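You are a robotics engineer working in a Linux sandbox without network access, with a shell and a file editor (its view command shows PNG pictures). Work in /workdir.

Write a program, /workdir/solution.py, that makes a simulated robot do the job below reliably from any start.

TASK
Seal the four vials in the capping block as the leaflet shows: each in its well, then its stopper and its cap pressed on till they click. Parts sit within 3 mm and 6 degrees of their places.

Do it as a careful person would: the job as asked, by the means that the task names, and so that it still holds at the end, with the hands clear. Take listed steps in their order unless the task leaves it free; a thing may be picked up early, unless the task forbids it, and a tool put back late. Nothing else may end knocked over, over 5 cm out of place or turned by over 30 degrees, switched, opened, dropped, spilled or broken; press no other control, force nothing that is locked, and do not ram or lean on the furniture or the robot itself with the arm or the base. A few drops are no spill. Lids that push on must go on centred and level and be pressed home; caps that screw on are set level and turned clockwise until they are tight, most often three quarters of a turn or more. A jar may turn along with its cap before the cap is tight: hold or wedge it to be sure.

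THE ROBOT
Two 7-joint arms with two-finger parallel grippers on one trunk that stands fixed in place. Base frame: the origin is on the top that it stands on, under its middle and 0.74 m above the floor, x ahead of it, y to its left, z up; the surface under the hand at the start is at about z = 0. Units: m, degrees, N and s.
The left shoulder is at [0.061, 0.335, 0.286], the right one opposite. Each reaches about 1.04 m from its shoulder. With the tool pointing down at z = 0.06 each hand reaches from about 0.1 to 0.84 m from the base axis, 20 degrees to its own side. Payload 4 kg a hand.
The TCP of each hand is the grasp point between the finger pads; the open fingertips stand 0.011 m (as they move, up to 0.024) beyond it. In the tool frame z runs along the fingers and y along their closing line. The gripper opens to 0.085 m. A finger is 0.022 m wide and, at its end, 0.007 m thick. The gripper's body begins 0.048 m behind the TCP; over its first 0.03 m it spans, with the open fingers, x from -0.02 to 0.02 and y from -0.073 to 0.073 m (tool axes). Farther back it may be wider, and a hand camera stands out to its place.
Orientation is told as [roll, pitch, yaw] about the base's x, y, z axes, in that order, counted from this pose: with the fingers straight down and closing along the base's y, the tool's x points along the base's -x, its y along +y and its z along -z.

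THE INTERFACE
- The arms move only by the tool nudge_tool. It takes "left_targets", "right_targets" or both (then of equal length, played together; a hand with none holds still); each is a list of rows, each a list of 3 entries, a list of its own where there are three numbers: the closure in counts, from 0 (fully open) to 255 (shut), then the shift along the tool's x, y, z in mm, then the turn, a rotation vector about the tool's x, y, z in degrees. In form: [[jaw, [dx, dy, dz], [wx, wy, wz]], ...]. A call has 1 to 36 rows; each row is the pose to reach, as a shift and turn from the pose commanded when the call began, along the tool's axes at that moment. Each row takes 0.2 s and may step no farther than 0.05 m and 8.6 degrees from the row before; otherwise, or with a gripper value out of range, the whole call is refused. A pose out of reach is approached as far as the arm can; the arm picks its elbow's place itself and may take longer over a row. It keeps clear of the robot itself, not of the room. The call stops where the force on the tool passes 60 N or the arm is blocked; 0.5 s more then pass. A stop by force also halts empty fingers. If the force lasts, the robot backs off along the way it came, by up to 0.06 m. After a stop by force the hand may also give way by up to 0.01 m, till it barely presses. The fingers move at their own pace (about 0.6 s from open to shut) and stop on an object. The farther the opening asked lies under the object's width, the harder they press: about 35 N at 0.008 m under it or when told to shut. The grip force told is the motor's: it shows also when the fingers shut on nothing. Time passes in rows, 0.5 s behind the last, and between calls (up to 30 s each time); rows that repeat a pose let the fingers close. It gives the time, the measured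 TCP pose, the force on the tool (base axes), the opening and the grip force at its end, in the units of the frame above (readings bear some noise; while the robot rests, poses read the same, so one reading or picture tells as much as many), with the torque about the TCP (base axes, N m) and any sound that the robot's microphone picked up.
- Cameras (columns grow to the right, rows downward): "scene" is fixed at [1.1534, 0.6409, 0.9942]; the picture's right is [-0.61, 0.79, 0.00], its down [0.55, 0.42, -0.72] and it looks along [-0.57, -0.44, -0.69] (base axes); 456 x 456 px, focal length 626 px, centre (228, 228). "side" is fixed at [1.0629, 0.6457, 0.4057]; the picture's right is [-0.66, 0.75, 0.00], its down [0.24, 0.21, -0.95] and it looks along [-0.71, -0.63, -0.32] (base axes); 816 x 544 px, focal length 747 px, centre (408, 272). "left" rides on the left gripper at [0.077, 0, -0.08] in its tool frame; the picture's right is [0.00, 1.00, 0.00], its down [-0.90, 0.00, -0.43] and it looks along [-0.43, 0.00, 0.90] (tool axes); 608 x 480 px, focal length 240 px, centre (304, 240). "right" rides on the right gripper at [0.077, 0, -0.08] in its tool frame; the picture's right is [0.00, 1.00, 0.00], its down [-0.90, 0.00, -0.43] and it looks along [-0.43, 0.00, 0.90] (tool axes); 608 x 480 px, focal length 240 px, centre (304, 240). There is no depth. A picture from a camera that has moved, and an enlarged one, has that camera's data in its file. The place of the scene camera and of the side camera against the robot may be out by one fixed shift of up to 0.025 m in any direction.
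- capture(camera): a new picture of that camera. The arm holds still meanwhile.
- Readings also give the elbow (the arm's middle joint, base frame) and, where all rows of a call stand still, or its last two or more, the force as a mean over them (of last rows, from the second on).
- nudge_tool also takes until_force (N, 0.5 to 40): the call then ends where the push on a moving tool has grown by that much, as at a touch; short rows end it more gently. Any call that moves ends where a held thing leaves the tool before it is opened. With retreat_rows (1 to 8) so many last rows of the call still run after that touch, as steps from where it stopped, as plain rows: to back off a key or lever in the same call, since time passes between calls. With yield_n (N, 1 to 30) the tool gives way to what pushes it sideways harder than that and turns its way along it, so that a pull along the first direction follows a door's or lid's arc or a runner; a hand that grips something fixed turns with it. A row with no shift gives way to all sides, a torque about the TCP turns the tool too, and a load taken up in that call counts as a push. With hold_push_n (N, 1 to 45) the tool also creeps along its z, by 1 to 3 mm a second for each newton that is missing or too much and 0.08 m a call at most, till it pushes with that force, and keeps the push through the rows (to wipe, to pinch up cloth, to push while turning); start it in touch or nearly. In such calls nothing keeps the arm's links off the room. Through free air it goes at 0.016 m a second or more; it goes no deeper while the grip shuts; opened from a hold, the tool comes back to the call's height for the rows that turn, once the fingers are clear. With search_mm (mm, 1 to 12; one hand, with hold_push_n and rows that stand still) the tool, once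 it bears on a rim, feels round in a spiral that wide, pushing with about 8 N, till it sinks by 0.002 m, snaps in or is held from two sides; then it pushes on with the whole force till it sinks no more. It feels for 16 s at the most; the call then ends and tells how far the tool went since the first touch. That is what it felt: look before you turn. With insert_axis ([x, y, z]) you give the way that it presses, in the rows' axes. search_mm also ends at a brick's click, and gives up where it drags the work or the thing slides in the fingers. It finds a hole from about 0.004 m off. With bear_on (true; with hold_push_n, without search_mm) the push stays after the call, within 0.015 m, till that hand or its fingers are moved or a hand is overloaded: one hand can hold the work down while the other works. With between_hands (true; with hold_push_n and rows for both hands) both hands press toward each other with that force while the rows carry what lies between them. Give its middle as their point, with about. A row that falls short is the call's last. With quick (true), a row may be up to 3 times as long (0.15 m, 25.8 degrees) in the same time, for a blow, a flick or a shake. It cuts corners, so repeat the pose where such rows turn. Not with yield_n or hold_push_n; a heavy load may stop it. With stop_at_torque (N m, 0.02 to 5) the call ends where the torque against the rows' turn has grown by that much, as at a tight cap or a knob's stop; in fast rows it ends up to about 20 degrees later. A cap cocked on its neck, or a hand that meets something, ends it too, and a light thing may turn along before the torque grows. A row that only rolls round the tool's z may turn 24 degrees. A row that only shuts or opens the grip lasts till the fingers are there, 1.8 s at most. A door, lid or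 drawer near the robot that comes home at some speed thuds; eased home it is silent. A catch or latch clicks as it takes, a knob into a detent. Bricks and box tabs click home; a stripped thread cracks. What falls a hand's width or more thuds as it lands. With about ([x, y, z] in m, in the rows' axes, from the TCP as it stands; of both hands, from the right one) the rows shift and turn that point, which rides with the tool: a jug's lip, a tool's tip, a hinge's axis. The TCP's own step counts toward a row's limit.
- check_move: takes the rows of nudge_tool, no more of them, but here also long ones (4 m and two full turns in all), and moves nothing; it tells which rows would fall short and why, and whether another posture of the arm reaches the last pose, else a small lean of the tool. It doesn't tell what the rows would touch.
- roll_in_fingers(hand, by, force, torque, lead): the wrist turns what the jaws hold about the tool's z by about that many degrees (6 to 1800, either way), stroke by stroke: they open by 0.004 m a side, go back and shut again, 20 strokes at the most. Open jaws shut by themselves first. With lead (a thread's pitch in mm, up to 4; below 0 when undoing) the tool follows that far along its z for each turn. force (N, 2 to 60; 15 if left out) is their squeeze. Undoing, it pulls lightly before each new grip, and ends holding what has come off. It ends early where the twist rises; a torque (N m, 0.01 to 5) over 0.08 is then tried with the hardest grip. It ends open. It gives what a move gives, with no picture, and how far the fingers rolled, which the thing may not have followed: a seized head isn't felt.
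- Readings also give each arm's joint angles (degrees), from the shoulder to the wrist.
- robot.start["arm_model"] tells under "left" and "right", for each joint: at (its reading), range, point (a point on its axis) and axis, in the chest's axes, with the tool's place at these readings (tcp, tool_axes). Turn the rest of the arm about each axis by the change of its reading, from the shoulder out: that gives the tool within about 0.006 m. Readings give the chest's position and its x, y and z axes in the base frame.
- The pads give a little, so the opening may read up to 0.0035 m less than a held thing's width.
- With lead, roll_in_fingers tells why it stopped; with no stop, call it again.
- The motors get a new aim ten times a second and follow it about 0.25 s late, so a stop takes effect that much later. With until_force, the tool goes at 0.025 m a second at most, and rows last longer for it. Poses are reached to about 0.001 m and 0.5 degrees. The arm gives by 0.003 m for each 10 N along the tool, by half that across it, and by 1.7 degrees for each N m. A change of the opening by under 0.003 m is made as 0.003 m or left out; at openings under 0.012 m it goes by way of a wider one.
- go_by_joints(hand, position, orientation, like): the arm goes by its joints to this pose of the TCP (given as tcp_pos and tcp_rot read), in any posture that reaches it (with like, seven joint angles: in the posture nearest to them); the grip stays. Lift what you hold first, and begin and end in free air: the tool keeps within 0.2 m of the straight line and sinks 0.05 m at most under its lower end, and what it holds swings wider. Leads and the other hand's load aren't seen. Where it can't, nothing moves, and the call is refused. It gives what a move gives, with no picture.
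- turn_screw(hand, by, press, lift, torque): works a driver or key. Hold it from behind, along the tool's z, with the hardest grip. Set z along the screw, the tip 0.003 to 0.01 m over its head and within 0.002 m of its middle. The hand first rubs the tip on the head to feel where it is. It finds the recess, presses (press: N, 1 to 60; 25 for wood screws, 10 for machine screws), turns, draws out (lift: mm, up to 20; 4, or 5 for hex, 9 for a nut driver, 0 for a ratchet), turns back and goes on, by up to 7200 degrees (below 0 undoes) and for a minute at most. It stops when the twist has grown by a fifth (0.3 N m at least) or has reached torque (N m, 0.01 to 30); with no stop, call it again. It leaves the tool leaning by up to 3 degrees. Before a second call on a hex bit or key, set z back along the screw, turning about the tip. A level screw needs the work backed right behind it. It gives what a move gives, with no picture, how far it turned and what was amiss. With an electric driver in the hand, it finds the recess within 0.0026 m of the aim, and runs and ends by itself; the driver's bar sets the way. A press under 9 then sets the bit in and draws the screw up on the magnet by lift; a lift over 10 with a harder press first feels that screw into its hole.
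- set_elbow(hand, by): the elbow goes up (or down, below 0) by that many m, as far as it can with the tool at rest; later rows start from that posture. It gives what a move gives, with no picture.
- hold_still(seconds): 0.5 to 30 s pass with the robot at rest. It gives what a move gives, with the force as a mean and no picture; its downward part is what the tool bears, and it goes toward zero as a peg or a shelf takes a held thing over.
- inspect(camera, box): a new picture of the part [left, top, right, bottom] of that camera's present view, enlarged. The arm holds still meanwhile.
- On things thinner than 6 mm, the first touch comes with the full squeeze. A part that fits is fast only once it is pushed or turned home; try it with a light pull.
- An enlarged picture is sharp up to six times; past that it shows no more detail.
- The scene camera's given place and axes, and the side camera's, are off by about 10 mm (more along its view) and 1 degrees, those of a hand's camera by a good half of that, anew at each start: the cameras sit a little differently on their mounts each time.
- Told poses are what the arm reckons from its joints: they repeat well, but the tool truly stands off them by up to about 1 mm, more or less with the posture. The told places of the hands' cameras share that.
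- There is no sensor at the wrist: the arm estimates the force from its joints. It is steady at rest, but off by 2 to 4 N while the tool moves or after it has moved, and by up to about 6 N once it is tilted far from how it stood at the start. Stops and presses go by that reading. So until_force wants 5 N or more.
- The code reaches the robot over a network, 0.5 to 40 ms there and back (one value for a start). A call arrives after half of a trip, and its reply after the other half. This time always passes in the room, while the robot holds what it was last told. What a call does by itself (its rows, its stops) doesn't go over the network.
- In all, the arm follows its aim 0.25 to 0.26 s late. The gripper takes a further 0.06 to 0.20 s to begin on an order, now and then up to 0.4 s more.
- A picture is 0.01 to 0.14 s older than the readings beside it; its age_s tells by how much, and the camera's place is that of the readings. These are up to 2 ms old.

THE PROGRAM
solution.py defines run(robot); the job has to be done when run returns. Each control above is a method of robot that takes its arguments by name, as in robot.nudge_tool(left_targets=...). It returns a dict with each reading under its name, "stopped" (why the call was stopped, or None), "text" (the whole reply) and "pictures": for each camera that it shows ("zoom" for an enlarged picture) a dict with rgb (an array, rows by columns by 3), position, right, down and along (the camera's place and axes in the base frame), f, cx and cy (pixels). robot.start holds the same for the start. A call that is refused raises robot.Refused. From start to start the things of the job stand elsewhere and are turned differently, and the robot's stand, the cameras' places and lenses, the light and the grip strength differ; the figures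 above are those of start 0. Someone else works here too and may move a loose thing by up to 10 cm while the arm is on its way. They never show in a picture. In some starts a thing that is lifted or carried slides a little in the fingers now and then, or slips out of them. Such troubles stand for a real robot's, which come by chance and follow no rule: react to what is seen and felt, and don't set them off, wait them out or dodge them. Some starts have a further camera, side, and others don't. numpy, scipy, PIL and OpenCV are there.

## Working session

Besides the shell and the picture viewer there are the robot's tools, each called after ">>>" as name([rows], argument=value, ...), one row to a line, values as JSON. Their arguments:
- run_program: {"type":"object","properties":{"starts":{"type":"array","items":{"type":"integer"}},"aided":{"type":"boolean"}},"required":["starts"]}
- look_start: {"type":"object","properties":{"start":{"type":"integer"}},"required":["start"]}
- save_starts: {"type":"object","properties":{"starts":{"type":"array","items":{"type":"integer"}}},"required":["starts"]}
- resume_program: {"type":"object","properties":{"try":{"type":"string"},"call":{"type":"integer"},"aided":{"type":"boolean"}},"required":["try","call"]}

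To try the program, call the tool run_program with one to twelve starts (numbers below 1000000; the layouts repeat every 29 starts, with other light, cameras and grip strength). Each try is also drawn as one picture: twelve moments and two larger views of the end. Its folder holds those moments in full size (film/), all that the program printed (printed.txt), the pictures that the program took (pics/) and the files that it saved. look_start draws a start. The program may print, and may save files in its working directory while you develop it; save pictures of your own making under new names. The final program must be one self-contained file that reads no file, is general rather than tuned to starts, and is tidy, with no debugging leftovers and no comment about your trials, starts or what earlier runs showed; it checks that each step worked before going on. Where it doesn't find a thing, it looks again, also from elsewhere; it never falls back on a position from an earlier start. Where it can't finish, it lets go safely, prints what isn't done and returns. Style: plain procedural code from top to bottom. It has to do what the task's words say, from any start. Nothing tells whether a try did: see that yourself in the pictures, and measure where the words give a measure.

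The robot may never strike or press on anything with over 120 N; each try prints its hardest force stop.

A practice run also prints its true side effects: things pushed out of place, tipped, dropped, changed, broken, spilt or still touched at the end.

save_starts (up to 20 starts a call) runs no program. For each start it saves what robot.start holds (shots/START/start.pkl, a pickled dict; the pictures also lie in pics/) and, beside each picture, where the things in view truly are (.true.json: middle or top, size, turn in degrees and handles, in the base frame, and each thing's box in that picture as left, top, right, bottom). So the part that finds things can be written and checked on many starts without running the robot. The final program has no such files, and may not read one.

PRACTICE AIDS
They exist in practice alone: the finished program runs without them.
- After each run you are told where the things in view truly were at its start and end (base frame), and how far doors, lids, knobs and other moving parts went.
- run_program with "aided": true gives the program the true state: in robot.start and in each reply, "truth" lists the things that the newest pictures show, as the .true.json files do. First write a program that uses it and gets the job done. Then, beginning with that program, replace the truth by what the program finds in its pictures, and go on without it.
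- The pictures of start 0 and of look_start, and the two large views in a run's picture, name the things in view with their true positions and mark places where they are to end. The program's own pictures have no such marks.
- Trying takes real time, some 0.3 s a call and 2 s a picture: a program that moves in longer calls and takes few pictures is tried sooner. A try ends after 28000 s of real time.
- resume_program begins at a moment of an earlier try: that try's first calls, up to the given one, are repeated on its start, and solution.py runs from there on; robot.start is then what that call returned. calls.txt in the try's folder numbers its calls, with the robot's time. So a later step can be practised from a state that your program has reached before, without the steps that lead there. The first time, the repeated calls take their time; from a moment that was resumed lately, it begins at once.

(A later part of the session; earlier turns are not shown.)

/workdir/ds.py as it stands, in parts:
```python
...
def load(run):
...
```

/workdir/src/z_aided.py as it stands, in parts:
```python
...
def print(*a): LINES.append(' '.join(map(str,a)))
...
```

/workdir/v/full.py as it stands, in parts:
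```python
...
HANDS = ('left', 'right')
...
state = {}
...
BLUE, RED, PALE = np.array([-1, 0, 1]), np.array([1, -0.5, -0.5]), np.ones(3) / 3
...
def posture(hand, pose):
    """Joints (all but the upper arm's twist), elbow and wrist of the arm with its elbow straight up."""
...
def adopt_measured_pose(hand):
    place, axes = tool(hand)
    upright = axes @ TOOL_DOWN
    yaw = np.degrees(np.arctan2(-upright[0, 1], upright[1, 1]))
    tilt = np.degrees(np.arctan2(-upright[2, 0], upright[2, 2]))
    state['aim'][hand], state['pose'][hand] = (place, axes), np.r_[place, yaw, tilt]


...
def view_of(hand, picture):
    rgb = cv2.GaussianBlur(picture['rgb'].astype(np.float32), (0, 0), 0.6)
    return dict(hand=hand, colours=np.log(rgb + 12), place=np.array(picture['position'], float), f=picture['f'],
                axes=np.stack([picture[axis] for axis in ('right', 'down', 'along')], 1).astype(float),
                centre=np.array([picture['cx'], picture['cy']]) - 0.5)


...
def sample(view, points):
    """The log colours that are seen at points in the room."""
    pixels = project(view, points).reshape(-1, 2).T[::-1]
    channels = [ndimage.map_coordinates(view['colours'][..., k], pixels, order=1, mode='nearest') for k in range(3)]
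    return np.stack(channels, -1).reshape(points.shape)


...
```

```bash
cd /workdir && cat runs/019_start31/log.txt | cut -c1-200 | head -230
```

```text
   1.2 l n3  -> [0.469 0.274 0.35  0.    0.   ] err [-0.1  0.5 -0.1] F[-0.2, 0.8, -1.8] w0.0852 g0 elb0.156  
   2.3 r n3  -> [ 0.521 -0.154  0.35  -0.1    0.1  ] err [0.  0.5 0.7] F[-1.6, 0.7, 0.4] w0.0852 g0 elb0.094  
   4.2 r n5  -> [  0.347  -0.214   0.35  352.      0.   ] err [-0.5 -0.  -1.2] F[-0.1, 0.1, -0.9] w0.0000 g24 elb0.009  
   5.8 l n4  -> [0.347 0.214 0.35  8.    0.   ] err [-0.1 -0.4  0. ] F[-1.0, -0.2, 0.6] w0.0000 g25 elb0.075  
   6.7 r n1  -> [  0.347  -0.214   0.35  352.      0.   ] err [ 0.3 -0.6  0.7] F[-0.8, 0.3, -1.6] w0.0000 g24 elb0.009  
   7.7 l n1  -> [0.347 0.214 0.35  8.    0.   ] err [0.4 0.1 0.1] F[-0.6, -0.5, -0.1] w0.0000 g25 elb0.081  
   8.6 l n1  -> [0.347 0.214 0.35  8.    0.   ] err [0.4 0.1 0.1] F[-0.5, -0.4, 0.1] w0.0000 g25 elb0.081  
   shot 0
  11.0 l n8  -> [ 0.347  0.214  0.35  68.     0.   ] err [-0.6  0.1  0.2] F[-1.0, -0.5, -0.6] w0.0000 g26 elb0.022  
   shot 1
  13.3 l n8  -> [  0.347   0.214   0.35  128.      0.   ] err [-0.1  0.2 -0.2] F[-1.0, 1.3, -0.9] w0.0000 g25 elb0.020  
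   shot 2
  15.7 l n8  -> [  0.347   0.214   0.35  188.      0.   ] err [-0.   0.   0.2] F[-0.1, 0.1, 0.1] w0.0000 g25 elb0.013  
   shot 3
  18.1 l n8  -> [  0.347   0.214   0.35  248.      0.   ] err [-0.5 -0.2  0.1] F[-1.1, -0.2, 0.1] w0.0000 g25 elb0.010  
   shot 4
  20.5 l n8  -> [  0.347   0.214   0.35  308.      0.   ] err [ 0.2 -0.2 -0.1] F[0.3, 0.5, -0.2] w0.0000 g25 elb0.011  
   shot 5
  21.4 r n1  -> [  0.347  -0.214   0.35  352.      0.   ] err [ 0.3 -0.6  0.6] F[-0.8, 0.3, -1.5] w0.0000 g24 elb0.009  
   shot 6
  23.8 r n8  -> [  0.347  -0.214   0.35  292.      0.   ] err [-0.1 -0.2 -0.3] F[-1.2, -0.3, 0.0] w0.0000 g25 elb0.009  
   shot 7
  26.2 r n8  -> [  0.347  -0.214   0.35  232.      0.   ] err [ 0.4  0.1 -0.5] F[0.0, -1.7, -1.3] w0.0000 g24 elb0.011  
   shot 8
  28.6 r n8  -> [  0.347  -0.214   0.35  172.      0.   ] err [ 0.2  0.7 -0.2] F[0.6, -1.7, -0.5] w0.0000 g24 elb0.009  
   shot 9
  31.0 r n8  -> [  0.347  -0.214   0.35  112.      0.   ] err [-0.1  0.6  0.7] F[-0.3, -0.1, -1.3] w0.0000 g25 elb0.007  
   shot 10
  33.4 r n8  -> [ 0.347 -0.214  0.35  52.     0.   ] err [-0.2 -0.2 -0.2] F[0.2, -0.6, -1.5] w0.0000 g24 elb0.007  
   shot 11
  STOCK [   0.14    0.03 -100.39] 12 [] [[orange stopper [0.281 0.088]] [blue cap [ 0.366 -0.15 ]] [red cap [ 0.292 -0.126]] [red cap [0.386 0.135]] [orange stopper [0.245 0.197]] [amber vial [0.247 0
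  43.2 l n17  -> [  0.317   0.636   0.44  230.      0.   ] err [ 0.6  0.4 -0.1] F[-1.0, -0.5, -0.4] w0.0000 g25 elb0.112  
   elbow [[0.118 0.399 0.697] [0.08 0.44 0.69]]
  48.5 r n13  -> [  0.142   0.066   0.16  103.334   0.   ] err [-1.1 -0.2  0.1] F[-0.7, -1.5, -1.4] w0.0000 g24 elb0.054  
   shot 12
  52.2 r n12  -> [  0.154   0.133   0.16  193.518   0.   ] err [-0.7  0.1 -0.2] F[1.1, 0.2, -0.7] w0.0000 g24 elb0.122  
   elbow [[ 0.103 -0.121  0.648] [0.14 -0.13 0.65]]
   shot 13
  57.4 r n12  -> [  0.117  -0.068   0.16  282.686   0.   ] err [ 0.2 -0.4 -0.4] F[0.1, 0.3, -0.7] w0.0000 g24 elb0.048  
   shot 14
  61.5 r n15  -> [  0.129  -0.001   0.16  393.076   0.   ] err [ 0.4 -0.2  0. ] F[-0.8, -1.0, -0.5] w0.0000 g25 elb0.148  
   elbow [[ 0.083 -0.219  0.691] [0.13 -0.23 0.69]]
   shot 15
  MOUNT right 31 [-0.004  0.001  0.011  0.006 -0.001 -0.012  0.001]
  68.0 r n17  -> [  0.416  -0.23    0.296 264.909   0.   ] err [ 0.3 -0.5  1.2] F[-1.2, -0.1, 0.1] w0.0000 g24 elb0.002  
  72.7 r n17  -> [  0.317  -0.636   0.44  130.      0.   ] err [0.2 0.9 0.8] F[0.7, -0.5, -0.7] w0.0000 g24 elb0.057  
  77.0 l n19  -> [ 0.416  0.231  0.291 81.744  0.   ] err [ 0.7 -0.3 -0.3] F[-0.7, -0.6, -1.3] w0.0000 g25 elb0.152  
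  81.3 l n19  -> [  0.142   0.066   0.16  -47.8     0.   ] err [ 0.7  1.1 -0.6] F[0.5, 0.3, 1.0] w0.0000 g25 elb0.288  
   elbow [[0.079 0.268 0.702] [0.15 0.28 0.70]]
   shot 16
  87.6 l n13  -> [ 0.154  0.133  0.16  50.488  0.   ] err [-0.2  0.2 -0.6] F[-0.3, -0.9, 0.1] w0.0000 g26 elb0.015  
   shot 17
  91.0 l n10  -> [  0.117  -0.068   0.16  123.185   0.   ] err [ 0.5  0.2 -0.6] F[-1.4, 1.3, 0.1] w0.0000 g25 elb0.050  
   shot 18
  94.5 l n12  -> [  0.129  -0.001   0.16  216.857   0.   ] err [ 0.4 -0.  -0.1] F[-0.9, -0.4, -1.1] w0.0000 g25 elb0.004  
   shot 19
  MOUNT left 30 [ 0.001 -0.003 -0.011  0.009 -0.014  0.002  0.001]
  PLAN clear vial [0.049 0.432] None left -33 -67.50 135.00 5.36 [0.34 0.04]
 106.9 l n14  -> [  0.192   0.34    0.19  196.823 -33.   ] err [-0.7  0.7  0.9] F[-0.2, -0.1, -2.7] w0.0648 g0 elb0.037  
 110.0 l n13  -> [  0.035   0.465   0.161 292.5   -33.   ] err [-0.  -0.9  1.3] F[-0.4, 1.3, 1.6] w0.0648 g0 elb0.143  
   elbow [[0.021 0.458 0.685] [0.08 0.47 0.68]]
   shot 20
  PICK clear vial [0.049 0.432] [0.049 0.432]
 112.8 l n2  -> [  0.049   0.432   0.122 -67.5   -33.   ] err [ 0.5 -0.2  0.6] F[-0.9, 2.2, 1.7] w0.0648 g0 elb0.069  
   shot 21
  AGAIN [ 0.462 -0.783] 0.34 True
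 115.9 l n11 {'until_force': 12} -> [  0.049   0.432   0.06  -67.5   -33.   ] err [0.1 0.7 0.2] F[1.2, 0.4, 0.0] w0.0648 g0 elb0.077  
 117.5 l n1  -> [  0.049   0.432   0.06  -67.5   -33.   ] err [-0.   0.6  0.3] F[1.2, 0.0, 0.7] w0.0488 g30 elb0.078  
   shot 22
  INHAND left [-5.52 -0.  ] 0.15 TRUE [-0.6  0.2  0.4] tilt 0
 119.4 l n6  -> [  0.049   0.432   0.122 -67.5   -33.   ] err [-0.1 -0.   0.4] F[0.4, 1.9, -0.3] w0.0488 g31 elb0.068  
 123.1 l n15  -> [  0.19    0.351   0.19  195.392 -33.   ] err [-0.1  0.7  0.7] F[-0.8, 0.7, -3.4] w0.0488 g31 elb0.017  
 126.6 l n15  -> [  0.365   0.015   0.161 135.    -33.   ] err [ 1.1  0.8 -0.9] F[-2.0, 1.0, -3.0] w0.0488 g30 elb0.078  
 127.7 l n3  -> [  0.341   0.039   0.078 135.    -33.   ] err [ 1.   0.6 -0.2] F[-1.6, 1.0, -2.9] w0.0488 g30 elb0.091  
 129.3 l n5 {'until_force': 7} -> [  0.341   0.039   0.059 135.    -33.   ] err [-0.2  0.1  1.6] F[-2.2, 1.3, 1.3] w0.0488 g30 elb0.091  
  LOWER left 0.10
 130.6 l n1  -> [  0.341   0.039   0.059 135.    -33.   ] err [-0.3  0.1  1.5] F[-1.9, 0.4, -1.7] w0.0588 g0 elb0.091  
 132.3 l n6  -> [  0.341   0.039   0.161 135.    -33.   ] err [ 0.9  0.3 -0.5] F[-2.5, -0.7, -3.4] w0.0588 g0 elb0.085  
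  PLAN clear vial [0.34 0.04] 3 left 0 135.00 120.00 0.47 [ 0.117 -0.068]
 135.9 l n5  -> [  0.333   0.047   0.168 135.      0.   ] err [-0.1  0.2  0.1] F[-0.6, -1.5, -0.1] w0.0648 g0 elb0.076  
   shot 23
  PICK clear vial [0.34 0.04] [0.34 0.04]
 136.9 l n2  -> [  0.34    0.04    0.122 135.      0.   ] err [-0.5 -0.2 -0.5] F[-0.2, 0.8, -0.4] w0.0648 g0 elb0.080  
   shot 24
  AGAIN [-0.183  0.366] 0.65 True
 139.9 l n11 {'until_force': 12} -> [  0.34   0.04   0.06 135.     0.  ] err [ 0.1  0.5 -0.5] F[0.1, 0.9, -0.2] w0.0648 g0 elb0.082  
 141.4 l n1  -> [  0.34   0.04   0.06 135.     0.  ] err [ 0.5 -0.5 -0.3] F[1.0, 1.8, -0.2] w0.0488 g30 elb0.079  
   shot 25
  INHAND left [0.214 0.476] 0.40 TRUE [-0.6  0.4 -0. ] tilt 0
 143.4 l n6  -> [  0.34    0.04    0.122 135.      0.   ] err [-0.2  0.2 -0.2] F[-0.2, 0.1, -0.9] w0.0488 g30 elb0.079  
 145.9 l n8  -> [  0.112  -0.059   0.106 120.      0.   ] err [-0.9  0.8  1. ] F[-0.8, 0.1, -0.5] w0.0488 g30 elb0.094  
   elbow [[0.086 0.138 0.659] [0.17 0.15 0.65]]
   shot 26
  RINGS [[0.349 0.239]] [1.]
  INHAND left [ 0.42  -0.025] 0.45 TRUE [-0.1 -0.6 -0.6] tilt 0
 148.1 l n1  -> [  0.118  -0.068   0.094 120.      0.   ] err [0.9 0.7 0. ] F[-0.6, 0.0, -1.5] w0.0488 g31 elb0.083  
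 150.2 l n8 {'until_force': 7} -> [  0.118  -0.068   0.064 120.      0.   ] err [-0.2 -0.2  1.2] F[-0.1, 2.3, 2.8] w0.0488 g30 elb0.080  
  LOWER left -0.30
 151.1 l n1  -> [  0.118  -0.068   0.064 120.      0.   ] err [-0.1  0.   0.2] F[0.2, 1.3, -0.1] w0.0588 g0 elb0.080  
 152.2 l n3  -> [  0.118  -0.068   0.106 120.      0.   ] err [ 0.1 -0.2 -0.1] F[-1.0, 0.1, -0.4] w0.0588 g0 elb0.080  
   shot 27
  TOP clear vial [-0.228  0.13 ] 0.59
  PLAN amber vial [0.247 0.018] 1 right 0 -120.00 -105.00 1.32 [0.142 0.066]
 157.2 l n13  -> [  0.416   0.23    0.273 175.103   0.   ] err [ 0.6  1.1 -1. ] F[-1.2, 0.4, 0.8] w0.0000 g22 elb0.018  
 160.2 l n12  -> [  0.317   0.636   0.44  230.      0.   ] err [-1.1  0.8 -0.6] F[-2.1, 2.3, -0.4] w0.0000 g22 elb0.019  
 165.5 r n20  -> [  0.242   0.01    0.15  240.      0.   ] err [ 1.1 -0.9  0.1] F[0.1, -0.2, -1.4] w0.0588 g0 elb0.014  
   shot 28
  PICK amber vial [0.247 0.018] [0.248 0.018]
 166.8 r n2  -> [   0.248    0.018    0.104 -120.       0.   ] err [ 0.6 -1.1 -0.1] F[-1.0, -0.5, -0.4] w0.0588 g0 elb0.015  
   shot 29
  AGAIN [0.443 0.037] 0.54 True
 169.5 r n9 {'until_force': 12} -> [   0.248    0.018    0.052 -120.       0.   ] err [ 0.2 -0.1  0. ] F[-0.3, 0.3, -0.3] w0.0584 g0 elb0.013  
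 171.8 r n1  -> [   0.248    0.018    0.052 -120.       0.   ] err [ 0.1 -0.1  0.1] F[-0.3, 0.3, -0.3] w0.0416 g30 elb0.013  
   shot 30
  INHAND right [-0.49  1.35] 0.53 TRUE [ 0.3 -0.5 -0. ] tilt 0
 173.8 r n5  -> [   0.248    0.018    0.104 -120.       0.   ] err [-0.2 -0.5 -0.6] F[-0.7, 0.3, -3.3] w0.0416 g30 elb0.016  
 175.8 r n6  -> [  0.14    0.056   0.106 255.      0.   ] err [-0.5  0.7 -0.5] F[-0.4, -0.6, -2.7] w0.0416 g30 elb0.024  
   shot 31
  RINGS [[ 1.54 -0.66] [ 1.29 -1.03]] [0.18 1.  ]
  INHAND right [-1.54  1.48] 0.57 TRUE [-0.7 -0.1 -0.6] tilt 1
 177.0 r n1  -> [  0.143   0.065   0.086 255.      0.   ] err [ 0.5 -0.5 -0.5] F[0.0, 1.3, -1.3] w0.0416 g30 elb0.025  
 179.5 r n8 {'until_force': 7} -> [  0.143   0.065   0.057 255.      0.   ] err [-0.1  0.8  1.7] F[-1.0, -0.6, 0.1] w0.0416 g30 elb0.027 stopped in row 8 (right hand): the force on the tool changed by
  LOWER right 0.20
 180.4 r n1  -> [  0.143   0.066   0.058 255.      0.   ] err [ 0.1 -0.3 -0.2] F[-0.4, -1.3, -0.6] w0.0520 g0 elb0.027  
 181.5 r n3  -> [  0.143   0.066   0.106 255.      0.   ] err [-0.2 -0.6  0.7] F[1.7, -0.3, -1.0] w0.0524 g0 elb0.027  
   shot 32
  TOP amber vial [ 0.404 -0.074] 0.57
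  PLAN clear vial [0.198 0.35 ] 0 right -12 135.00 112.50 1.37 [0.156 0.132]
 186.7 r n17  -> [  0.203   0.346   0.168 135.    -12.   ] err [ 0.6 -0.3 -0.5] F[0.2, 0.5, -0.6] w0.0652 g0 elb0.025  
   shot 33
  PICK clear vial [0.198 0.35 ] [0.2   0.349]
 187.7 r n2  -> [  0.2     0.349   0.122 135.    -12.   ] err [-0.  -0.5  0.1] F[0.3, 1.4, 0.3] w0.0652 g0 elb0.025  
   shot 34
  AGAIN [-3.51 -2.45] 0.07 False
 190.2 r n9  -> [  0.171   0.209   0.35  108.368   0.   ] err [-0.2 -0.3  1.1] F[0.4, 0.7, 0.0] w0.0000 g25 elb0.048  
   shot 35
  STOCK [   0.14    0.03 -100.39] 9 [clear vial]
 192.4 r n8  -> [  0.171   0.209   0.35  168.368   0.   ] err [-0.1  0.4 -0.3] F[-1.1, -0.4, -1.1] w0.0000 g24 elb0.027  
   shot 36
  STOCK [   0.14    0.03 -100.39] 10 []
  PLAN clear vial [0.26  0.356] 0 right 12 -120.00 -112.50 1.14 [0.156 0.132]
 196.0 r n10  -> [  0.246   0.333   0.164 240.     12.   ] err [0.8 0.1 0.5] F[0.5, -0.5, -0.9] w0.0652 g0 elb0.003  
   shot 37
  PICK clear vial [0.26  0.356] [0.26  0.356]
 197.0 r n2  -> [   0.26     0.356    0.122 -120.      12.   ] err [ 0.4  0.  -0.2] F[-0.8, -0.3, -0.3] w0.0652 g0 elb0.004  
   shot 38
  AGAIN [-0.038  0.191] 0.73 True
 200.1 r n11 {'until_force': 12} -> [   0.26     0.356    0.06  -120.      12.   ] err [-0.2  0.2 -0.3] F[-1.3, -0.5, -0.6] w0.0652 g0 elb0.003  
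 201.7 r n1  -> [   0.26     0.356    0.06  -120.      12.   ] err [-0.3  0.3 -0. ] F[-1.6, 0.1, -1.0] w0.0484 g30 elb0.002  
   shot 39
  INHAND right [0.72 1.48] 0.48 TRUE [-0.1  0.3 -0. ] tilt 0
 203.8 r n6  -> [   0.26     0.356    0.122 -120.      12.   ] err [ 0.1 -0.2  0. ] F[-0.6, -0.7, -2.4] w0.0484 g30 elb0.003  
 206.7 r n10  -> [  0.146   0.108   0.103 247.5    12.   ] err [-0.2  0.8 -0.8] F[-1.5, 3.2, 0.0] w0.0484 g30 elb0.005  
   shot 40
  RINGS [[ 0.067 -0.1  ]] [1.]
  INHAND right [-0.02  2.18] 0.54 TRUE [0.4 0.5 0.3] tilt 1
 208.0 r n1  -> [  0.156   0.132   0.094 247.5    12.   ] err [ 0.5 -0.8 -1.2] F[-0.5, -0.2, -2.2] w0.0484 g30 elb0.006  
 210.4 r n8 {'until_force': 7} -> [  0.156   0.132   0.065 247.5    12.   ] err [-0.9  0.8  1.8] F[-2.7, 1.5, -0.1] w0.0484 g31 elb0.004 stopped in row 8 (right hand): the force on the tool changed by
  LOWER right 0.30
 211.7 r n1  -> [  0.155   0.133   0.066 247.5    12.   ] err [ 0.5 -1.  -0.3] F[-1.2, -0.2, -0.6] w0.0592 g0 elb0.004  
 212.7 r n2  -> [  0.155   0.133   0.103 247.5    12.   ] err [ 0.3 -0.9 -0.2] F[-1.3, 0.3, -0.5] w0.0592 g0 elb0.007  
   shot 41
  TOP clear vial [0.579 0.032] 0.64
  PLAN amber vial [0.372 0.407] 2 left 0 -172.50 37.50 2.80 [ 0.131 -0.002]
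 216.9 r n13  -> [  0.413  -0.22    0.266 197.333   0.   ] err [ 0.6 -0.1  0.1] F[0.4, 0.6, -0.2] w0.0000 g23 elb0.013  
 220.6 r n12  -> [  0.317  -0.636   0.44  130.      0.   ] err [1.7 1.3 1.9] F[-1.2, 0.5, -1.4] w0.0000 g23 elb0.059  
 223.3 l n10  -> [  0.362   0.406   0.15  187.5     0.   ] err [-0.4  0.3 -1.2] F[0.2, 1.5, -1.0] w0.0584 g0 elb0.001  
   shot 42
  PICK amber vial [0.372 0.407] [0.371 0.407]
 224.5 l n2  -> [   0.371    0.407    0.104 -172.5      0.   ] err [ 0.   0.6 -1.2] F[-1.9, -0.1, 0.8] w0.0584 g0 elb0.001  
   shot 43
  AGAIN [ 0.789 -0.144] 0.57 True
 227.1 l n9 {'until_force': 12} -> [   0.371    0.407    0.052 -172.5      0.   ] err [-0.5  0.5 -0.5] F[-1.7, -0.1, -0.2] w0.0584 g0 elb0.001  
 228.6 l n1  -> [   0.371    0.407    0.052 -172.5      0.   ] err [-0.5  0.5 -0.2] F[-0.9, -0.3, -0.3] w0.0420 g30 elb0.004  
   shot 44
  INHAND left [0.171 0.269] 0.57 TRUE [ 0.8  0.2 -0. ] tilt 0
 230.6 l n5  -> [   0.371    0.407    0.104 -172.5      0.   ] err [ 0.2 -0.1  0.2] F[-1.2, 0.9, -0.2] w0.0420 g30 elb0.002  
 233.9 l n12  -> [  0.265   0.206   0.19  112.7     0.   ] err [-0.1 -0.8 -0.2] F[0.1, 2.0, -1.5] w0.0420 g30 elb0.008  
 236.9 l n12  -> [ 0.139  0.004  0.106 37.5    0.   ] err [-0.4 -0.5  0.4] F[-0.5, 1.3, -0.7] w0.0420 g30 elb0.094  
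   elbow [[0.097 0.176 0.676] [0.16 0.19 0.67]]
   shot 45
  RINGS [[-1.32  1.19] [-1.16  1.41]] [0.18 1.  ]
  INHAND left [0.06  0.179] 0.56 TRUE [ 0.6 -0.4  0. ] tilt 0
 239.1 l n1  -> [ 0.131 -0.     0.086 37.5    0.   ] err [0.1 0.1 0. ] F[-0.7, 1.0, -1.4] w0.0420 g30 elb0.068  
 241.6 l n8 {'until_force': 7} -> [ 0.131 -0.     0.056 37.5    0.   ] err [ 0.8 -0.   1.3] F[-0.7, -0.1, -0.3] w0.0420 g30 elb0.066 stopped in row 8 (left hand): the force on the tool changed by as m
  LOWER left -0.20
 242.5 l n1  -> [ 0.131 -0.     0.058 37.5    0.   ] err [0. 0. 0.] F[-0.8, -0.4, -0.6] w0.0528 g0 elb0.066  
 243.6 l n3  -> [ 0.131 -0.     0.106 37.5    0.   ] err [-0.7  0.2  0.4] F[-0.2, -0.8, -0.4] w0.0528 g0 elb0.071  
   shot 46
  TOP amber vial [ 0.039 -0.942] 0.55
  PLAN orange stopper [0.281 0.088] 3 left 0 67.50 0.00 0.46 [ 0.118 -0.067]
 247.4 l n8  -> [ 0.285  0.097  0.092 67.5    0.   ] err [-0.3  0.8  0. ] F[-1.5, 0.4, 0.6] w0.0476 g0 elb0.048  
   shot 47
  PICK orange stopper [0.281 0.088] [0.28  0.088]
 248.4 l n2  -> [ 0.28   0.088  0.046 67.5    0.   ] err [ 0.2  0.1 -0.3] F[-0.2, 1.0, -1.1] w0.0476 g0 elb0.046  
   shot 48
  AGAIN [ 0.276 -0.315] 0.57 False
 249.6 l n3 {'until_force': 12} -> [ 0.28   0.088  0.029 67.5    0.   ] err [0.1 0.2 0.1] F[-1.1, 0.4, 0.1] w0.0476 g0 elb0.042  
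 250.5 l n1  -> [ 0.28   0.088  0.029 67.5    0.   ] err [ 0.2 -0.1  0.1] F[-1.2, 0.5, 0.1] w0.0296 g26 elb0.042  
   shot 49
  INHAND left [0.287 0.144] 0.54 TRUE [-0.  0. -0.] tilt 0
 251.5 l n2  -> [ 0.28   0.088  0.046 67.5    0.   ] err [0.1 0.4 0.2] F[0.1, 1.3, 0.2] w0.0296 g26 elb0.046  
 254.4 l n12  -> [ 0.128 -0.067  0.174  0.     0.   ] err [-0.9 -0.6  0.7] F[-1.3, -0.4, -0.8] w0.0296 g26 elb0.098  
   elbow [[0.086 0.177 0.677] [0.16 0.19 0.67]]
   shot 50
  RINGS [[ 0.057  0.098] [-0.109 -0.268] [ 0.273  0.043]] [1.   0.18 0.04]
  TOP clear vial [-0.652 -0.451] 0.68
  INHAND left [-0.149  0.186] 0.49 TRUE [-0.7 -0.4 -0.2] tilt 0
 256.6 l n2  -> [ 0.117 -0.068  0.132  0.     0.   ] err [-0.4 -0.1 -0. ] F[1.0, 2.0, -1.1] w0.0300 g28 elb0.084  
 258.3 l n5 {'until_force': 7} -> [ 0.117 -0.068  0.115  0.     0.   ] err [-0.2  0.   2. ] F[-1.1, 1.9, 1.4] w0.0308 g30 elb0.086 stopped in row 5 (left hand): the force on the tool changed by as muc
  LOWER left 0.50
 259.4 l n1  -> [ 0.117 -0.068  0.117  0.     0.   ] err [ 0.   0.  -0.1] F[-1.3, 1.7, 0.7] w0.0412 g0 elb0.086  
 260.6 l n3  -> [ 0.117 -0.068  0.174  0.     0.   ] err [0.7 0.2 0.1] F[-0.2, 0.2, -1.8] w0.0412 g0 elb0.082  
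 261.8 l n1  -> [ 0.117 -0.068  0.174  0.     0.   ] err [0.7 0.1 0.1] F[-1.0, 0.6, -0.8] w0.0000 g17 elb0.082  
 262.7 l n2  -> [ 0.117 -0.068  0.128  0.     0.   ] err [-0.5  0.6  0. ] F[-0.5, 0.2, -0.4] w0.0000 g17 elb0.087  
 264.7 l n12 {'until_force': 26} -> [ 0.117 -0.068  0.093  0.     0.   ] err [ 0.  -0.7 28.9] F[-0.5, 2.0, 0.5] w0.0000 g21 elb0.089 stopped in row 7 (left hand): the force on the tool changed by as m
  PRESSED left -1.09 1
 265.8 l n3  -> [ 0.117 -0.068  0.174  0.     0.   ] err [-0.3  0.9  0.2] F[-0.3, 0.9, -0.9] w0.0000 g17 elb0.084  
   shot 51
  TOP orange stopper [ 0.454 -0.353] 0.59
  PLAN orange stopper [0.245 0.197] 0 right 0 -112.50 -105.00 0.75 [0.155 0.133]
 270.3 l n15  -> [  0.419   0.243   0.312 118.966   0.   ] err [ 0.9  0.9 -1.3] F[-0.4, -0.5, -0.5] w0.0000 g17 elb0.008  
 273.8 l n14  -> [  0.317   0.636   0.44  230.      0.   ] err [-0.   0.7 -0.8] F[0.1, -0.8, -0.7] w0.0000 g17 elb0.038  
 277.7 r n13  -> [  0.405  -0.197   0.235 199.146   0.   ] err [-0.4 -1.2  0.5] F[-0.6, -1.5, -1.9] w0.0476 g0 elb0.016  
 280.8 r n13  -> [  0.241   0.188   0.092 247.5     0.   ] err [-0.6  0.   1.1] F[-1.2, 1.5, -0.2] w0.0476 g0 elb0.014  
   shot 52
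  PICK orange stopper [0.245 0.197] [0.246 0.197]
 282.5 r n2  -> [   0.246    0.197    0.046 -112.5      0.   ] err [-0.6 -0.2  0. ] F[0.8, 0.2, -0.4] w0.0476 g0 elb0.015  
   shot 53
  AGAIN [-0.038  0.229] 0.60 False
```

```bash
cd /workdir && cat > t10.py <<'E'
import pickle,glob,numpy as np
exec(open('v/full.py').read())
np.set_printoptions(precision=1,suppress=True,linewidth=200)
s=pickle.load(open('shots/0/start.pkl','rb'))
print(s['arm_model']['left']['range'])
for n in sorted(int(d.split('/')[1]) for d in glob.glob('shots/*/start.pkl')):
    s=pickle.load(open(f'shots/{n}/start.pkl','rb'))
    state.update(reading=s,aim={},pose={})
    o=[]
    for h in HANDS:
        adopt_measured_pose(h)
        o.append(f"{np.array(s[h+'_joint angles'])} {posture(h,state['pose'][h])[0]}")
    print(n,' | '.join(o))
E
python3 t10.py
```

```text
[[-175.0, 175.0], [-126.0, 126.0], [-175.0, 175.0], [2.0, 145.0], [-175.0, 175.0], [-117.0, 117.0], [-175.0, 175.0]]
0 [   9.1   28.7   41.7   85.3  -19.5   73.4 -145.4] [  17.1   25.3   84.2    0.    70.5 -162.9] | [ 33.1  16.3 -11.   89.6   3.2  74.4 135.5] [  41.5   15.8   89.8    0.    74.4 -138.4]
1 [  27.1   16.7   59.5   86.1  -14.4   85.4 -147.6] [  16.3   12.1   84.7    0.    83.3 -163.7] | [ 21.   28.2 -21.5  83.2  10.7  70.5 136.2] [  34.8   26.4   83.7   -0.1   69.7 -145.1]
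2 [-51.6  33.8 -80.3 102.   34.8  74.7 143. ] [ -0.2  12.4 103.6   0.   63.9 180. ] | [ 13.5  24.5 -27.5  82.7  11.4  75.6 138.2] [  31.7   21.9   83.4    0.    74.6 -148.3]
3 [-41.8  50.1 -90.1  89.2  50.1  90.7 132.4] [ -1.8  20.1  90.8   0.   69.1 178.3] | [  1.7  23.6 -37.   92.1  15.   69.4 138.3] [  27.6   19.2   93.1   -0.    67.7 -152.5]
4 [ 38.7  45.4   3.6  34.1  -2.6 100.5 143.4] [-37.8  45.6  33.8   0.  100.6 142.2] | [ -59.    24.6   20.2   82.8   -8.6   74.1 -100.1] [-72.1  24.2  82.3   0.   73.5 107.9]
5 [ 19.   23.  -21.7  71.7   8.3  86.9 140.5] [-32.7  21.4  72.3   0.   86.3 147.3] | [  21.4   33.3   51.2   80.5  -26.    78.3 -149.7] [ -8.3  27.5  79.2   0.   73.2 171.8]
6 [  34.9   24.3   65.7   92.3  -22.5   78.1 -146.3] [   9.8   15.9   90.8    0.    73.3 -170.2] | [ 40.5  18.7  -3.8  88.5   1.3  73.  135.8] [  43.4   18.5   88.8    0.1   72.8 -137. ]
7 [ 43.3  22.2  -4.   85.8   1.6  72.  132.4] [-46.2  22.1  85.9   0.   72.  133.7] | [  13.    22.4   49.6   84.1  -17.1   81.3 -143. ] [-20.1  18.4  82.8   0.   78.8 159.9]
8 [ 40.8  50.    4.   24.5  -3.2 105.6 140.9] [-40.1  50.2  24.    0.  105.8 140. ] | [ -15.2   22.9   25.3   90.4  -10.2   69.  -137.6] [-32.6  22.1  89.7   0.   68.2 147.4]
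9 [ -6.1  16.  -34.6  98.7   9.6  68.3 148.9] [-21.2  12.8  99.7   0.   67.5 158.8] | [ -6.6  19.7 -43.9  88.1  13.8  77.7 141.5] [  25.1   14.5   89.2   -0.    76.2 -154.9]
10 [ 18.1  36.7 -23.1  61.5  13.6  84.3 141.6] [-29.5  34.7  62.1   0.   83.2 150.5] | [  10.2   11.4   30.9  103.8   -6.4   66.5 -157.3] [-15.1  10.9 103.    0.   66.1 164.9]
11 [ 39.4  28.5 -17.1  81.2   8.4  71.5 122.8] [-50.3  27.3  81.7   0.   71.1 129.7] | [ -27.1   22.4   17.2   80.2   -6.6   78.3 -135.6] [-38.4  22.3  79.7   0.   78.  141.6]
12 [  -2.3    3.2   22.6   98.6   -1.2   78.5 -154.8] [  23.2    3.6   98.1    0.    78.4 -156.8] | [ 46.7  22.8  -1.2  80.3   0.5  76.9 132.1] [  47.7   22.8   80.3    0.    76.9 -132.3]
13 [ 40.3  20.3  -4.8  90.7   1.8  69.3 134.9] [-43.8  20.1  90.9  -0.1  69.1 136.6] | [-50.2  41.3 -92.   97.   41.4  86.  134.1] [   1.7   11.8   98.6    0.    69.7 -178.2]
15 [ 42.4  49.3   4.2  37.9  -3.1  92.9 140.2] [-41.2  49.4  37.9   0.   92.7 138.8] | [ -16.2   31.9   28.9   78.1  -15.4   73.9 -134.3] [-33.2  30.4  77.3   0.   72.2 146.8]
16 [  23.3   28.6   63.4   94.5  -26.6   73.5 -134.9] [  18.3   19.7   93.    -0.    67.2 -161.7] | [ 18.1  23.4 -22.1  77.5   8.7  80.6 140.1] [  32.6   21.7   78.1   -0.1   80.1 -147.4]
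17 [   3.4   15.8   30.1   82.7   -7.9   83.7 -153.5] [  18.4   15.1   81.8    0.    83.1 -161.9] | [ 36.   17.1  -8.   89.9   2.5  73.1 135.7] [  42.2   16.7   90.1   -0.1   73.1 -137.9]
18 [  15.3   15.    30.6   90.1   -7.7   77.  -163.8] [   7.8   14.3   89.3   -0.    76.4 -172.1] | [ 42.5  16.2  -0.4  80.1   0.1  83.8 137.1] [  43.    16.2   80.1    0.    83.7 -137. ]
19 [  20.3   27.4   59.8   89.3  -24.1   77.2 -137.9] [  18.3   20.    87.9    0.    72.1 -161.6] | [ 47.2  25.5  -1.7  84.5   0.8  70.  130.9] [  48.4   25.5   84.5    0.    70.  -131.5]
20 [ 41.4  22.5  -7.2  84.8   2.8  72.9 131.1] [-46.5  22.2  85.    0.   72.8 133.5] | [  -5.6   22.2   40.2   75.2  -14.1   87.6 -135.7] [-31.3  19.9  74.2   0.   86.  148.7]
21 [ 24.1  36.9 -15.5  49.7   9.2  94.3 144.1] [-30.8  36.   50.1   0.   93.9 149.2] | [  16.1   30.1   57.2   78.5  -25.    84.5 -140.3] [-17.6  23.4  77.1   0.   79.4 162.4]
22 [ 26.5  29.6 -16.3  80.3   8.4  71.3 136.6] [-36.7  28.4  80.8   0.   70.8 143.3] | [  42.3   24.8   84.   103.2  -25.6   75.6 -132.1] [-16.9  10.1 101.6   0.   68.3 163.1]
23 [ 39.6  47.2   3.8  30.8  -2.9 102.1 142.4] [-38.8  47.2  30.8   0.  102.  141.2] | [ -10.3   12.    29.7   86.7   -6.    82.8 -139.8] [-33.5  11.5  86.    0.1  82.4 146.6]
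24 [-42.4  25.8 -84.1  97.1  26.   80.9 134.5] [-16.3   6.5  98.7   0.   74.6 163.7] | [ 20.1  22.2 -18.5  74.5   6.9  84.4 142.1] [  32.1   20.9   75.1    0.    84.  -147.9]
25 [ 32.8  42.9  -8.5  38.6   5.8  98.8 141.8] [-35.7  42.5  39.   -0.1  98.6 144.3] | [-80.7  23.3  13.7  80.4  -5.5  77.  -85.6] [-89.5  23.3  80.    0.   76.7  90.6]
26 [  4.3  23.9 -34.2  92.2  14.2  68.2 138.4] [-28.3  20.2  93.    0.1  66.7 151.6] | [-38.2  38.9 -81.8  90.9  38.8  84.  134. ] [   8.2   16.2   92.6   -0.    71.1 -171.8]
27 [  35.5   35.6   70.7   90.3  -34.1   78.7 -141.2] [   6.5   22.7   88.7   -0.    68.5 -173.5] | [ 11.1  35.5 -28.4  70.8  16.5  77.6 141.5] [  26.5   32.5   71.6    0.    75.9 -153.5]
28 [-41.5  37.2 -95.1 100.5  37.3  84.7 121.2] [-16.1   7.2 102.1   0.   70.6 164. ] | [ -2.1  20.  -41.1  82.7  13.1  82.2 140.9] [  26.6   15.5   83.7    0.    80.8 -153.4]
29 [119.7 -46.8  69.1  97.1  43.8 100.  130.6] [   3.3    6.6   95.7   -0.    77.6 -176.7] | [ 43.1  17.9  -1.4  79.5   0.4  82.6 135.5] [  44.3   17.9   79.4    0.    82.6 -135.7]
30 [  31.7   28.7   58.1   81.9  -24.1   82.7 -153.8] [   3.8   21.9   80.5    0.    77.9 -176.1] | [ 27.2  13.8 -15.8  88.8   3.8  78.  136.6] [  39.6   13.    89.2    0.1   77.9 -140.4]
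31 [-36.5  33.7 -70.6  94.6  32.8  75.5 140.3] [ -7.8  17.2  96.1   0.   66.7 172.2] | [ -4.2  34.4 -42.9  80.5  23.6  74.3 139.9] [  20.8   28.    81.5    0.    70.6 -159.1]
43 [-37.9  35.9 -66.9  90.6  33.8  76.2 146.7] [ -2.2  20.7  91.9   0.   67.4 177.8] | [  9.9  22.9 -31.   80.7  11.8  79.6 138.9] [  30.6   19.9   81.5    0.    78.5 -149.4]
```

```bash
cd /workdir && grep -E "^  [A-Z]|snap|SLID" runs/019_start31/log.txt | cut -c1-150 | tail -n +62 | grep -v -E "PLAN|PICK"
```

```text
  TOP clear vial [0.381 0.191] 0.77
  INHAND right [-1.86  2.27] 0.51 TRUE [ 0.1  1.2 -2.6] tilt 7
  LOWER right -0.30
 298.6 r n12 {'until_force': 26} -> [  0.156   0.132   0.093 255.      0.   ] err [ 0.8  0.7 28.6] F[-1.0, 0.8, 1.7] w0.0000 g21 elb0.029 stopped in r
  PRESSED right -1.39 1
  TOP orange stopper [0.   0.53] 0.68
  AGAIN [-0.229  0.038] 0.77 False
  INHAND right [-0.41  2.86] 0.56 TRUE [ 1.3  0.5 -2. ] tilt 13
  RINGS [[ 0.125  0.466] [-0.174  0.553]] [0.18 1.  ]
  TOP amber vial [0.382 0.239] 0.59
  INHAND right [0.17 2.79] 0.59 TRUE [ 0.5  0.5 -1.3] tilt 13
  LOWER right 2.60
 317.5 r n12 {'until_force': 26} -> [  0.144   0.066   0.075 255.      0.   ] err [ 0.7  1.1 28.9] F[-0.9, -0.6, 0.9] w0.0000 g21 elb0.036 stopped in 
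  PRESSED right -1.09 1
  TOP black stopper [0.241 0.385] 0.67
  AGAIN [-0.226  0.   ] 0.69 True
  INHAND right [-2.07  4.72] 0.46 TRUE [-1.3  1.  -1.8] tilt 14
  RINGS [[-0.006 -0.375] [-0.099 -0.575] [ 0.109 -0.662] [-0.339 -0.514]] [0.18 1.   0.07 0.18]
  TOP amber vial [ 0.553 -0.323] 0.60
  INHAND right [-3.96  1.31] 0.45 TRUE [-1.5  1.2 -0.8] tilt 14
  SLID [-0.002 -0.003]
  LOWER right 1.81
 338.6 r n12 {'until_force': 26} -> [  0.126  -0.004   0.077 195.    -12.   ] err [ 0.6  0.3 28.6] F[1.1, -0.9, 1.7] w0.0000 g20 elb0.030 stopped in r
  PRESSED right -1.36 1
  TOP black stopper [-0.28  1.17] 0.58
  AGAIN [ 0.268 -0.344] 0.58 True
  INHAND right [0.67 1.18] 0.55 TRUE [-0.6 -0.  -0. ] tilt 0
  RINGS [[0.247 0.375]] [1.]
  TOP black stopper [0.433 0.625] 0.72
  INHAND right [-0.2   1.04] 0.69 TRUE [-1.2 -0.1 -0.1] tilt 0
  LOWER right 0.60
 360.9 r n12 {'until_force': 26} -> [  0.144   0.066   0.078 210.      0.   ] err [-0.2  0.7 28.7] F[-0.2, -0.6, 2.2] w0.0000 g21 elb0.025 stopped in 
  PRESSED right -1.29 1
  TOP red cap [-0.194 -0.194] 0.62
  AGAIN [-0.076 -0.456] 0.54 True
  INHAND right [0.133 0.765] 0.57 TRUE [-1.  -0.2  0. ] tilt 0
  RINGS [] []
  STOCK [   0.14    0.03 -100.33] 2 []
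  RINGS [] []
  STOCK [   0.14    0.03 -100.41] 2 []
  RINGS [] []
  STOCK [   0.14    0.03 -100.26] 2 []
  RINGS [] []
  STOCK [   0.14    0.03 -100.39] 2 []
  LOWER right -0.20
  AGAIN [ 0.461 -0.768] 0.59 True
  INHAND right [0.    0.608] 0.59 TRUE [-1.5 -0.5 -0. ] tilt 0
  RINGS [[ 0.433 -0.474] [ 0.349 -0.301]] [0.18 1.  ]
  TOP black stopper [0.386 0.097] 0.67
  INHAND right [-0.135  0.91 ] 0.62 TRUE [-1.7 -0.3 -0.4] tilt 1
  LOWER right 0.40
 432.6 r n12 {'until_force': 26} -> [  0.131  -0.001   0.078 202.5     0.   ] err [ 0.2  0.5 28.6] F[1.3, 0.9, 2.7] w0.0000 g21 elb0.048 stopped in ro
  PRESSED right -1.39 1
  TOP red cap [0.    0.534] 0.62
  AGAIN [ 0.113 -0.038] 0.51 True
  INHAND left [0.365 0.432] 0.52 TRUE [-0.5  0.2  0. ] tilt 0
  RINGS [[-0.78  1.18]] [1.]
  TOP orange stopper [-0.29  -0.435] 0.63
  INHAND left [0.497 0.033] 0.52 TRUE [-0.4 -0.3  0.4] tilt 1
  LOWER left 0.50
 466.5 l n12 {'until_force': 26} -> [  0.118  -0.068   0.096 105.      0.   ] err [-0.1 -0.9 28.8] F[-1.2, 1.7, 1.9] w0.0000 g21 elb0.059 stopped in r
  PRESSED left -1.19 1
  TOP blue cap [-0.241 -0.096] 0.55
  AGAIN [ 0.342 -0.152] 0.53 True
  INHAND left [-0.241 -0.31 ] 0.47 TRUE [-1.2  0.5  0.3] tilt 0
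  RINGS [[-0.118 -0.201]] [0.18]
  TOP orange stopper [0.733 0.342] 0.58
  INHAND left [-0.314 -0.14 ] 0.53 TRUE [-0.7  0.2  0.4] tilt 0
  LOWER left 1.02
 487.6 l n12 {'until_force': 26} -> [  0.156   0.139   0.098  82.5   -12.   ] err [-0.4 -0.9 28.8] F[-0.2, 0.6, 4.1] w0.0000 g21 elb0.059 stopped in r
  PRESSED left -1.16 1
  TOP blue cap [-0.381 -0.381] 0.49
```

```bash
cd /workdir && ls runs/019_start31/pics | head -30; cat ds.py; cat pv.py; python3 - <<'E'
import cv2,glob,numpy as np
fs=sorted(glob.glob('runs/019_start31/pics/*_right.png'))
print(len(fs),fs[:3])
ims=[cv2.imread(f) for f in fs]
a=np.median(np.stack(ims[1:7]),0).astype(np.uint8)
crop=lambda im: cv2.resize(im[240:360,224:384],None,fx=4,fy=4,interpolation=cv2.INTER_CUBIC)
cv2.imwrite('v/c.png',np.vstack([np.hstack([crop(a),crop(ims[2])]),np.hstack([crop(ims[11]),crop(ims[12])])]))
E
```

```text
000_left.json
000_left.png
000_right.json
000_right.png
000_scene.json
000_scene.png
000_side.json
000_side.png
014_left.json
014_left.png
018_left.json
018_left.png
021_left.json
021_left.png
024_left.json
024_left.png
028_left.json
028_left.png
031_left.json
031_left.png
034_right.json
034_right.png
038_right.json
038_right.png
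041_right.json
041_right.png
044_right.json
044_right.png
048_right.json
048_right.png
import pickle,glob,json,numpy as np,cv2
from dev import loadpic,proj
from mont import montage
from lay import NAME
RUNS=['015_start26','016_start1','016_start2','016_start20','016_start28']
def load(run):
    R=pickle.load(open('runs/%s/rec.pkl'%run,'rb'))
    fs=[f[:-4] for f in sorted(glob.glob('runs/%s/pics/*.png'%run)) if not f.split('/')[-1].startswith('000') and 'scene' not in f]
    assert len(fs)==len(R),(len(fs),len(R))
    for r,f in zip(R,fs):
        r['pic']=loadpic(f); r['file']=f
        assert np.abs(r['pic']['position']-r['pos']).max()<1e-3
    return R
from ds import *
import time,sys
exec(open('src/a_head.py').read()+open('src/a2.py').read()+open('src/b_plan.py').read()+open('src/d_see.py').read())
state['mount']={h:np.zeros(7) for h in HANDS}
np.set_printoptions(precision=3,suppress=True,linewidth=170)
def truths(T):
    out=[]
    for t in T or []:
        if t['name'] in NAME and t['foot_top_z'][0]<0.002: out.append((NAME[t['name']],np.array(t['centre'][:2])))
        if 'block' in t['name']:
            for o,c in WELLS: out.append((c+' ring',np.array(t['centre'][:2])+o*turn_z(t['yaw'])[:2,0]))
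    return out
def truemount(R,h):
    obs=[]
    for r in R:
        if r['hand']==h and r['tag'] in('survey','calib','pick'):
            v=view_of(h,r['pic']); T=truths(r['truth'])
            for k in ('blue cap','red cap','orange stopper','blue ring','red ring'):
                if 'ring' in k and sum(r['done']): continue
                for s,xy in spot(v,k):
                    c=[p for kk,p in T if kk==k and np.hypot(*(p-xy))<0.03]
                    if s>(0.9 if 'ring' not in k else 0.6) and c:
                        z=LOOKS[k]['on'][1]; p,fit=pinpoint(v,k,xy,0.004)
                        obs.append((v,project(v,np.r_[p,z]),np.r_[c[0],z],k))
    def res(m):
        state['mount'][h]=m
        return np.concatenate([project(v,P)-u for v,u,P,k in obs])
    s=least_squares(res,np.zeros(6),loss='soft_l1',f_scale=0.5); e=res(s.x)
    return s.x,np.median(np.abs(e)),len(obs)
65 ['runs/019_start31/pics/000_right.png', 'runs/019_start31/pics/034_right.png', 'runs/019_start31/pics/038_right.png']
```

View /workdir/v/c.png

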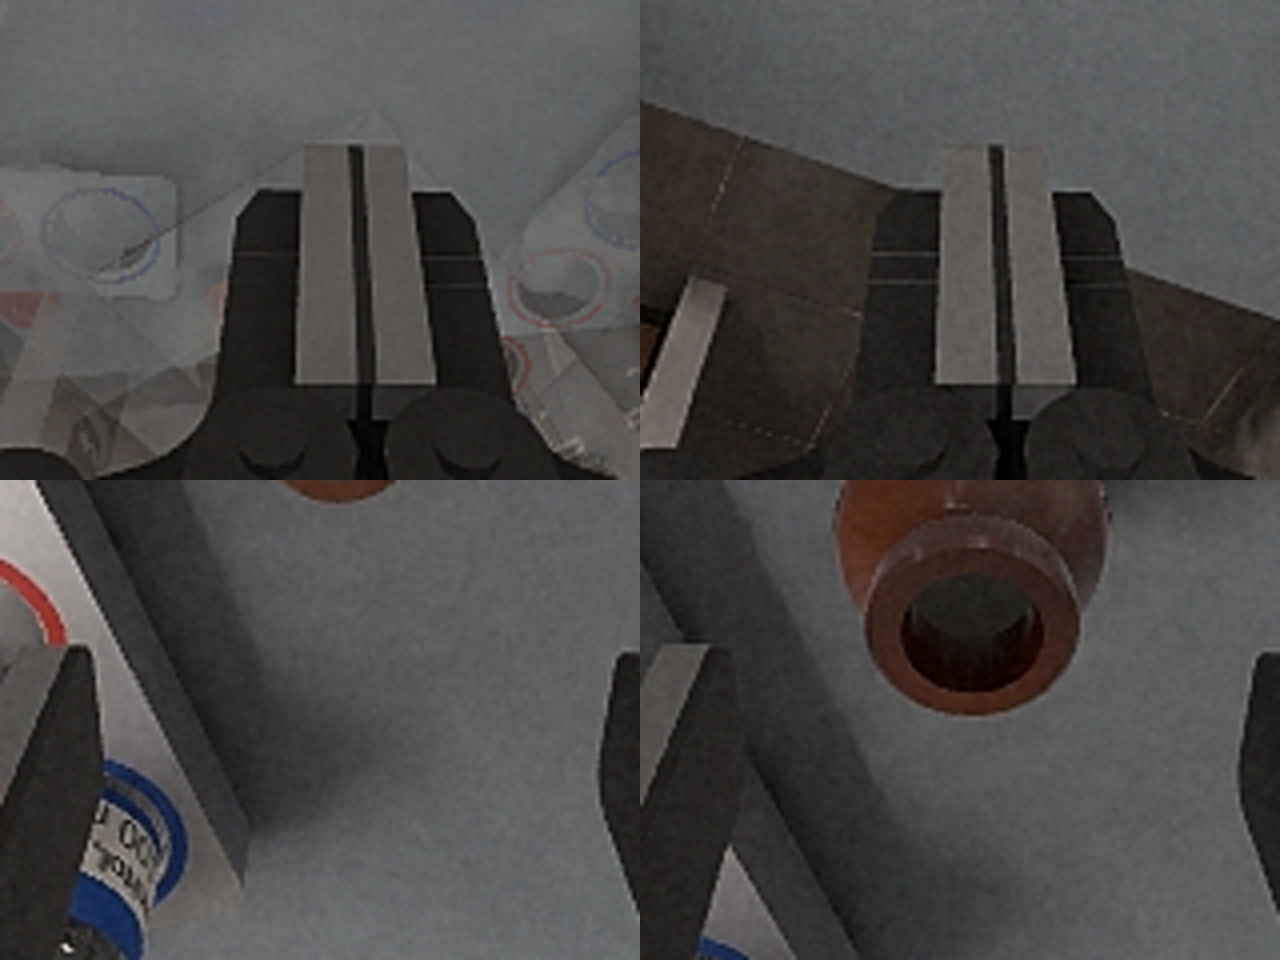

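```bash
cd /workdir && cat > p7.py <<'E'
from pv import *
for run in ['019_start31']:
    R=load(run)
    for h in HANDS:
        state['mount']=R[-1]['mount']
        for r in [r for r in R if r['hand']==h and r['width']<0.002][::3]:
            v=view_of(h,r['pic']); pl,ax=r['tool']
            ys=np.arange(-60,61)*1e-4; o=[]
            for z in (0.016,0.005,-0.006):
                P=pl+np.stack(np.broadcast_arrays(0.011,ys[:,None],z+np.linspace(-.003,.003,9)),-1)@ax.T
                g=lambda d:(sample(v,P+d*ax[:,1])@PALE).mean(1)
                s=g(0.002)+g(-0.002)-g(0.0004)-g(-0.0004)
                o.append((ys[s.argmax()]*1e3,s.max()))
            print(h,np.array(o).ravel(), ((v['place']-pl)@ax*1000).round(2))
E
python3 p7.py
```

```text
left [0.    1.175 0.    1.24  0.    1.246] [ 77.03  -0.29 -80.06]
left [0.5   1.055 0.4   1.171 0.4   1.178] [ 76.97   0.52 -80.03]
left [-0.1    1.172 -0.1    1.232 -0.1    1.231] [ 76.74  -0.33 -80.07]
left [0.6   1.076 0.6   1.12  0.6   1.142] [ 76.72   0.34 -80.03]
left [0.3   0.973 0.2   1.023 0.3   1.088] [ 77.23   0.1  -80.42]
right [-0.6    1.467 -0.8    1.577 -0.7    1.6  ] [ 75.8   -0.81 -80.  ]
right [1.3   1.407 1.4   1.492 1.3   1.493] [ 78.13   1.09 -79.8 ]
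right [-0.6    1.339 -0.6    1.258 -0.6    1.276] [ 77.83  -0.92 -79.84]
right [-1.4    1.467 -1.3    1.528 -1.4    1.595] [ 76.54  -1.19 -79.87]
right [1.1   1.359 1.2   1.452 1.2   1.512] [ 76.49   1.1  -80.07]
right [1.6   1.385 1.6   1.482 1.6   1.451] [ 77.09   1.25 -79.97]
```

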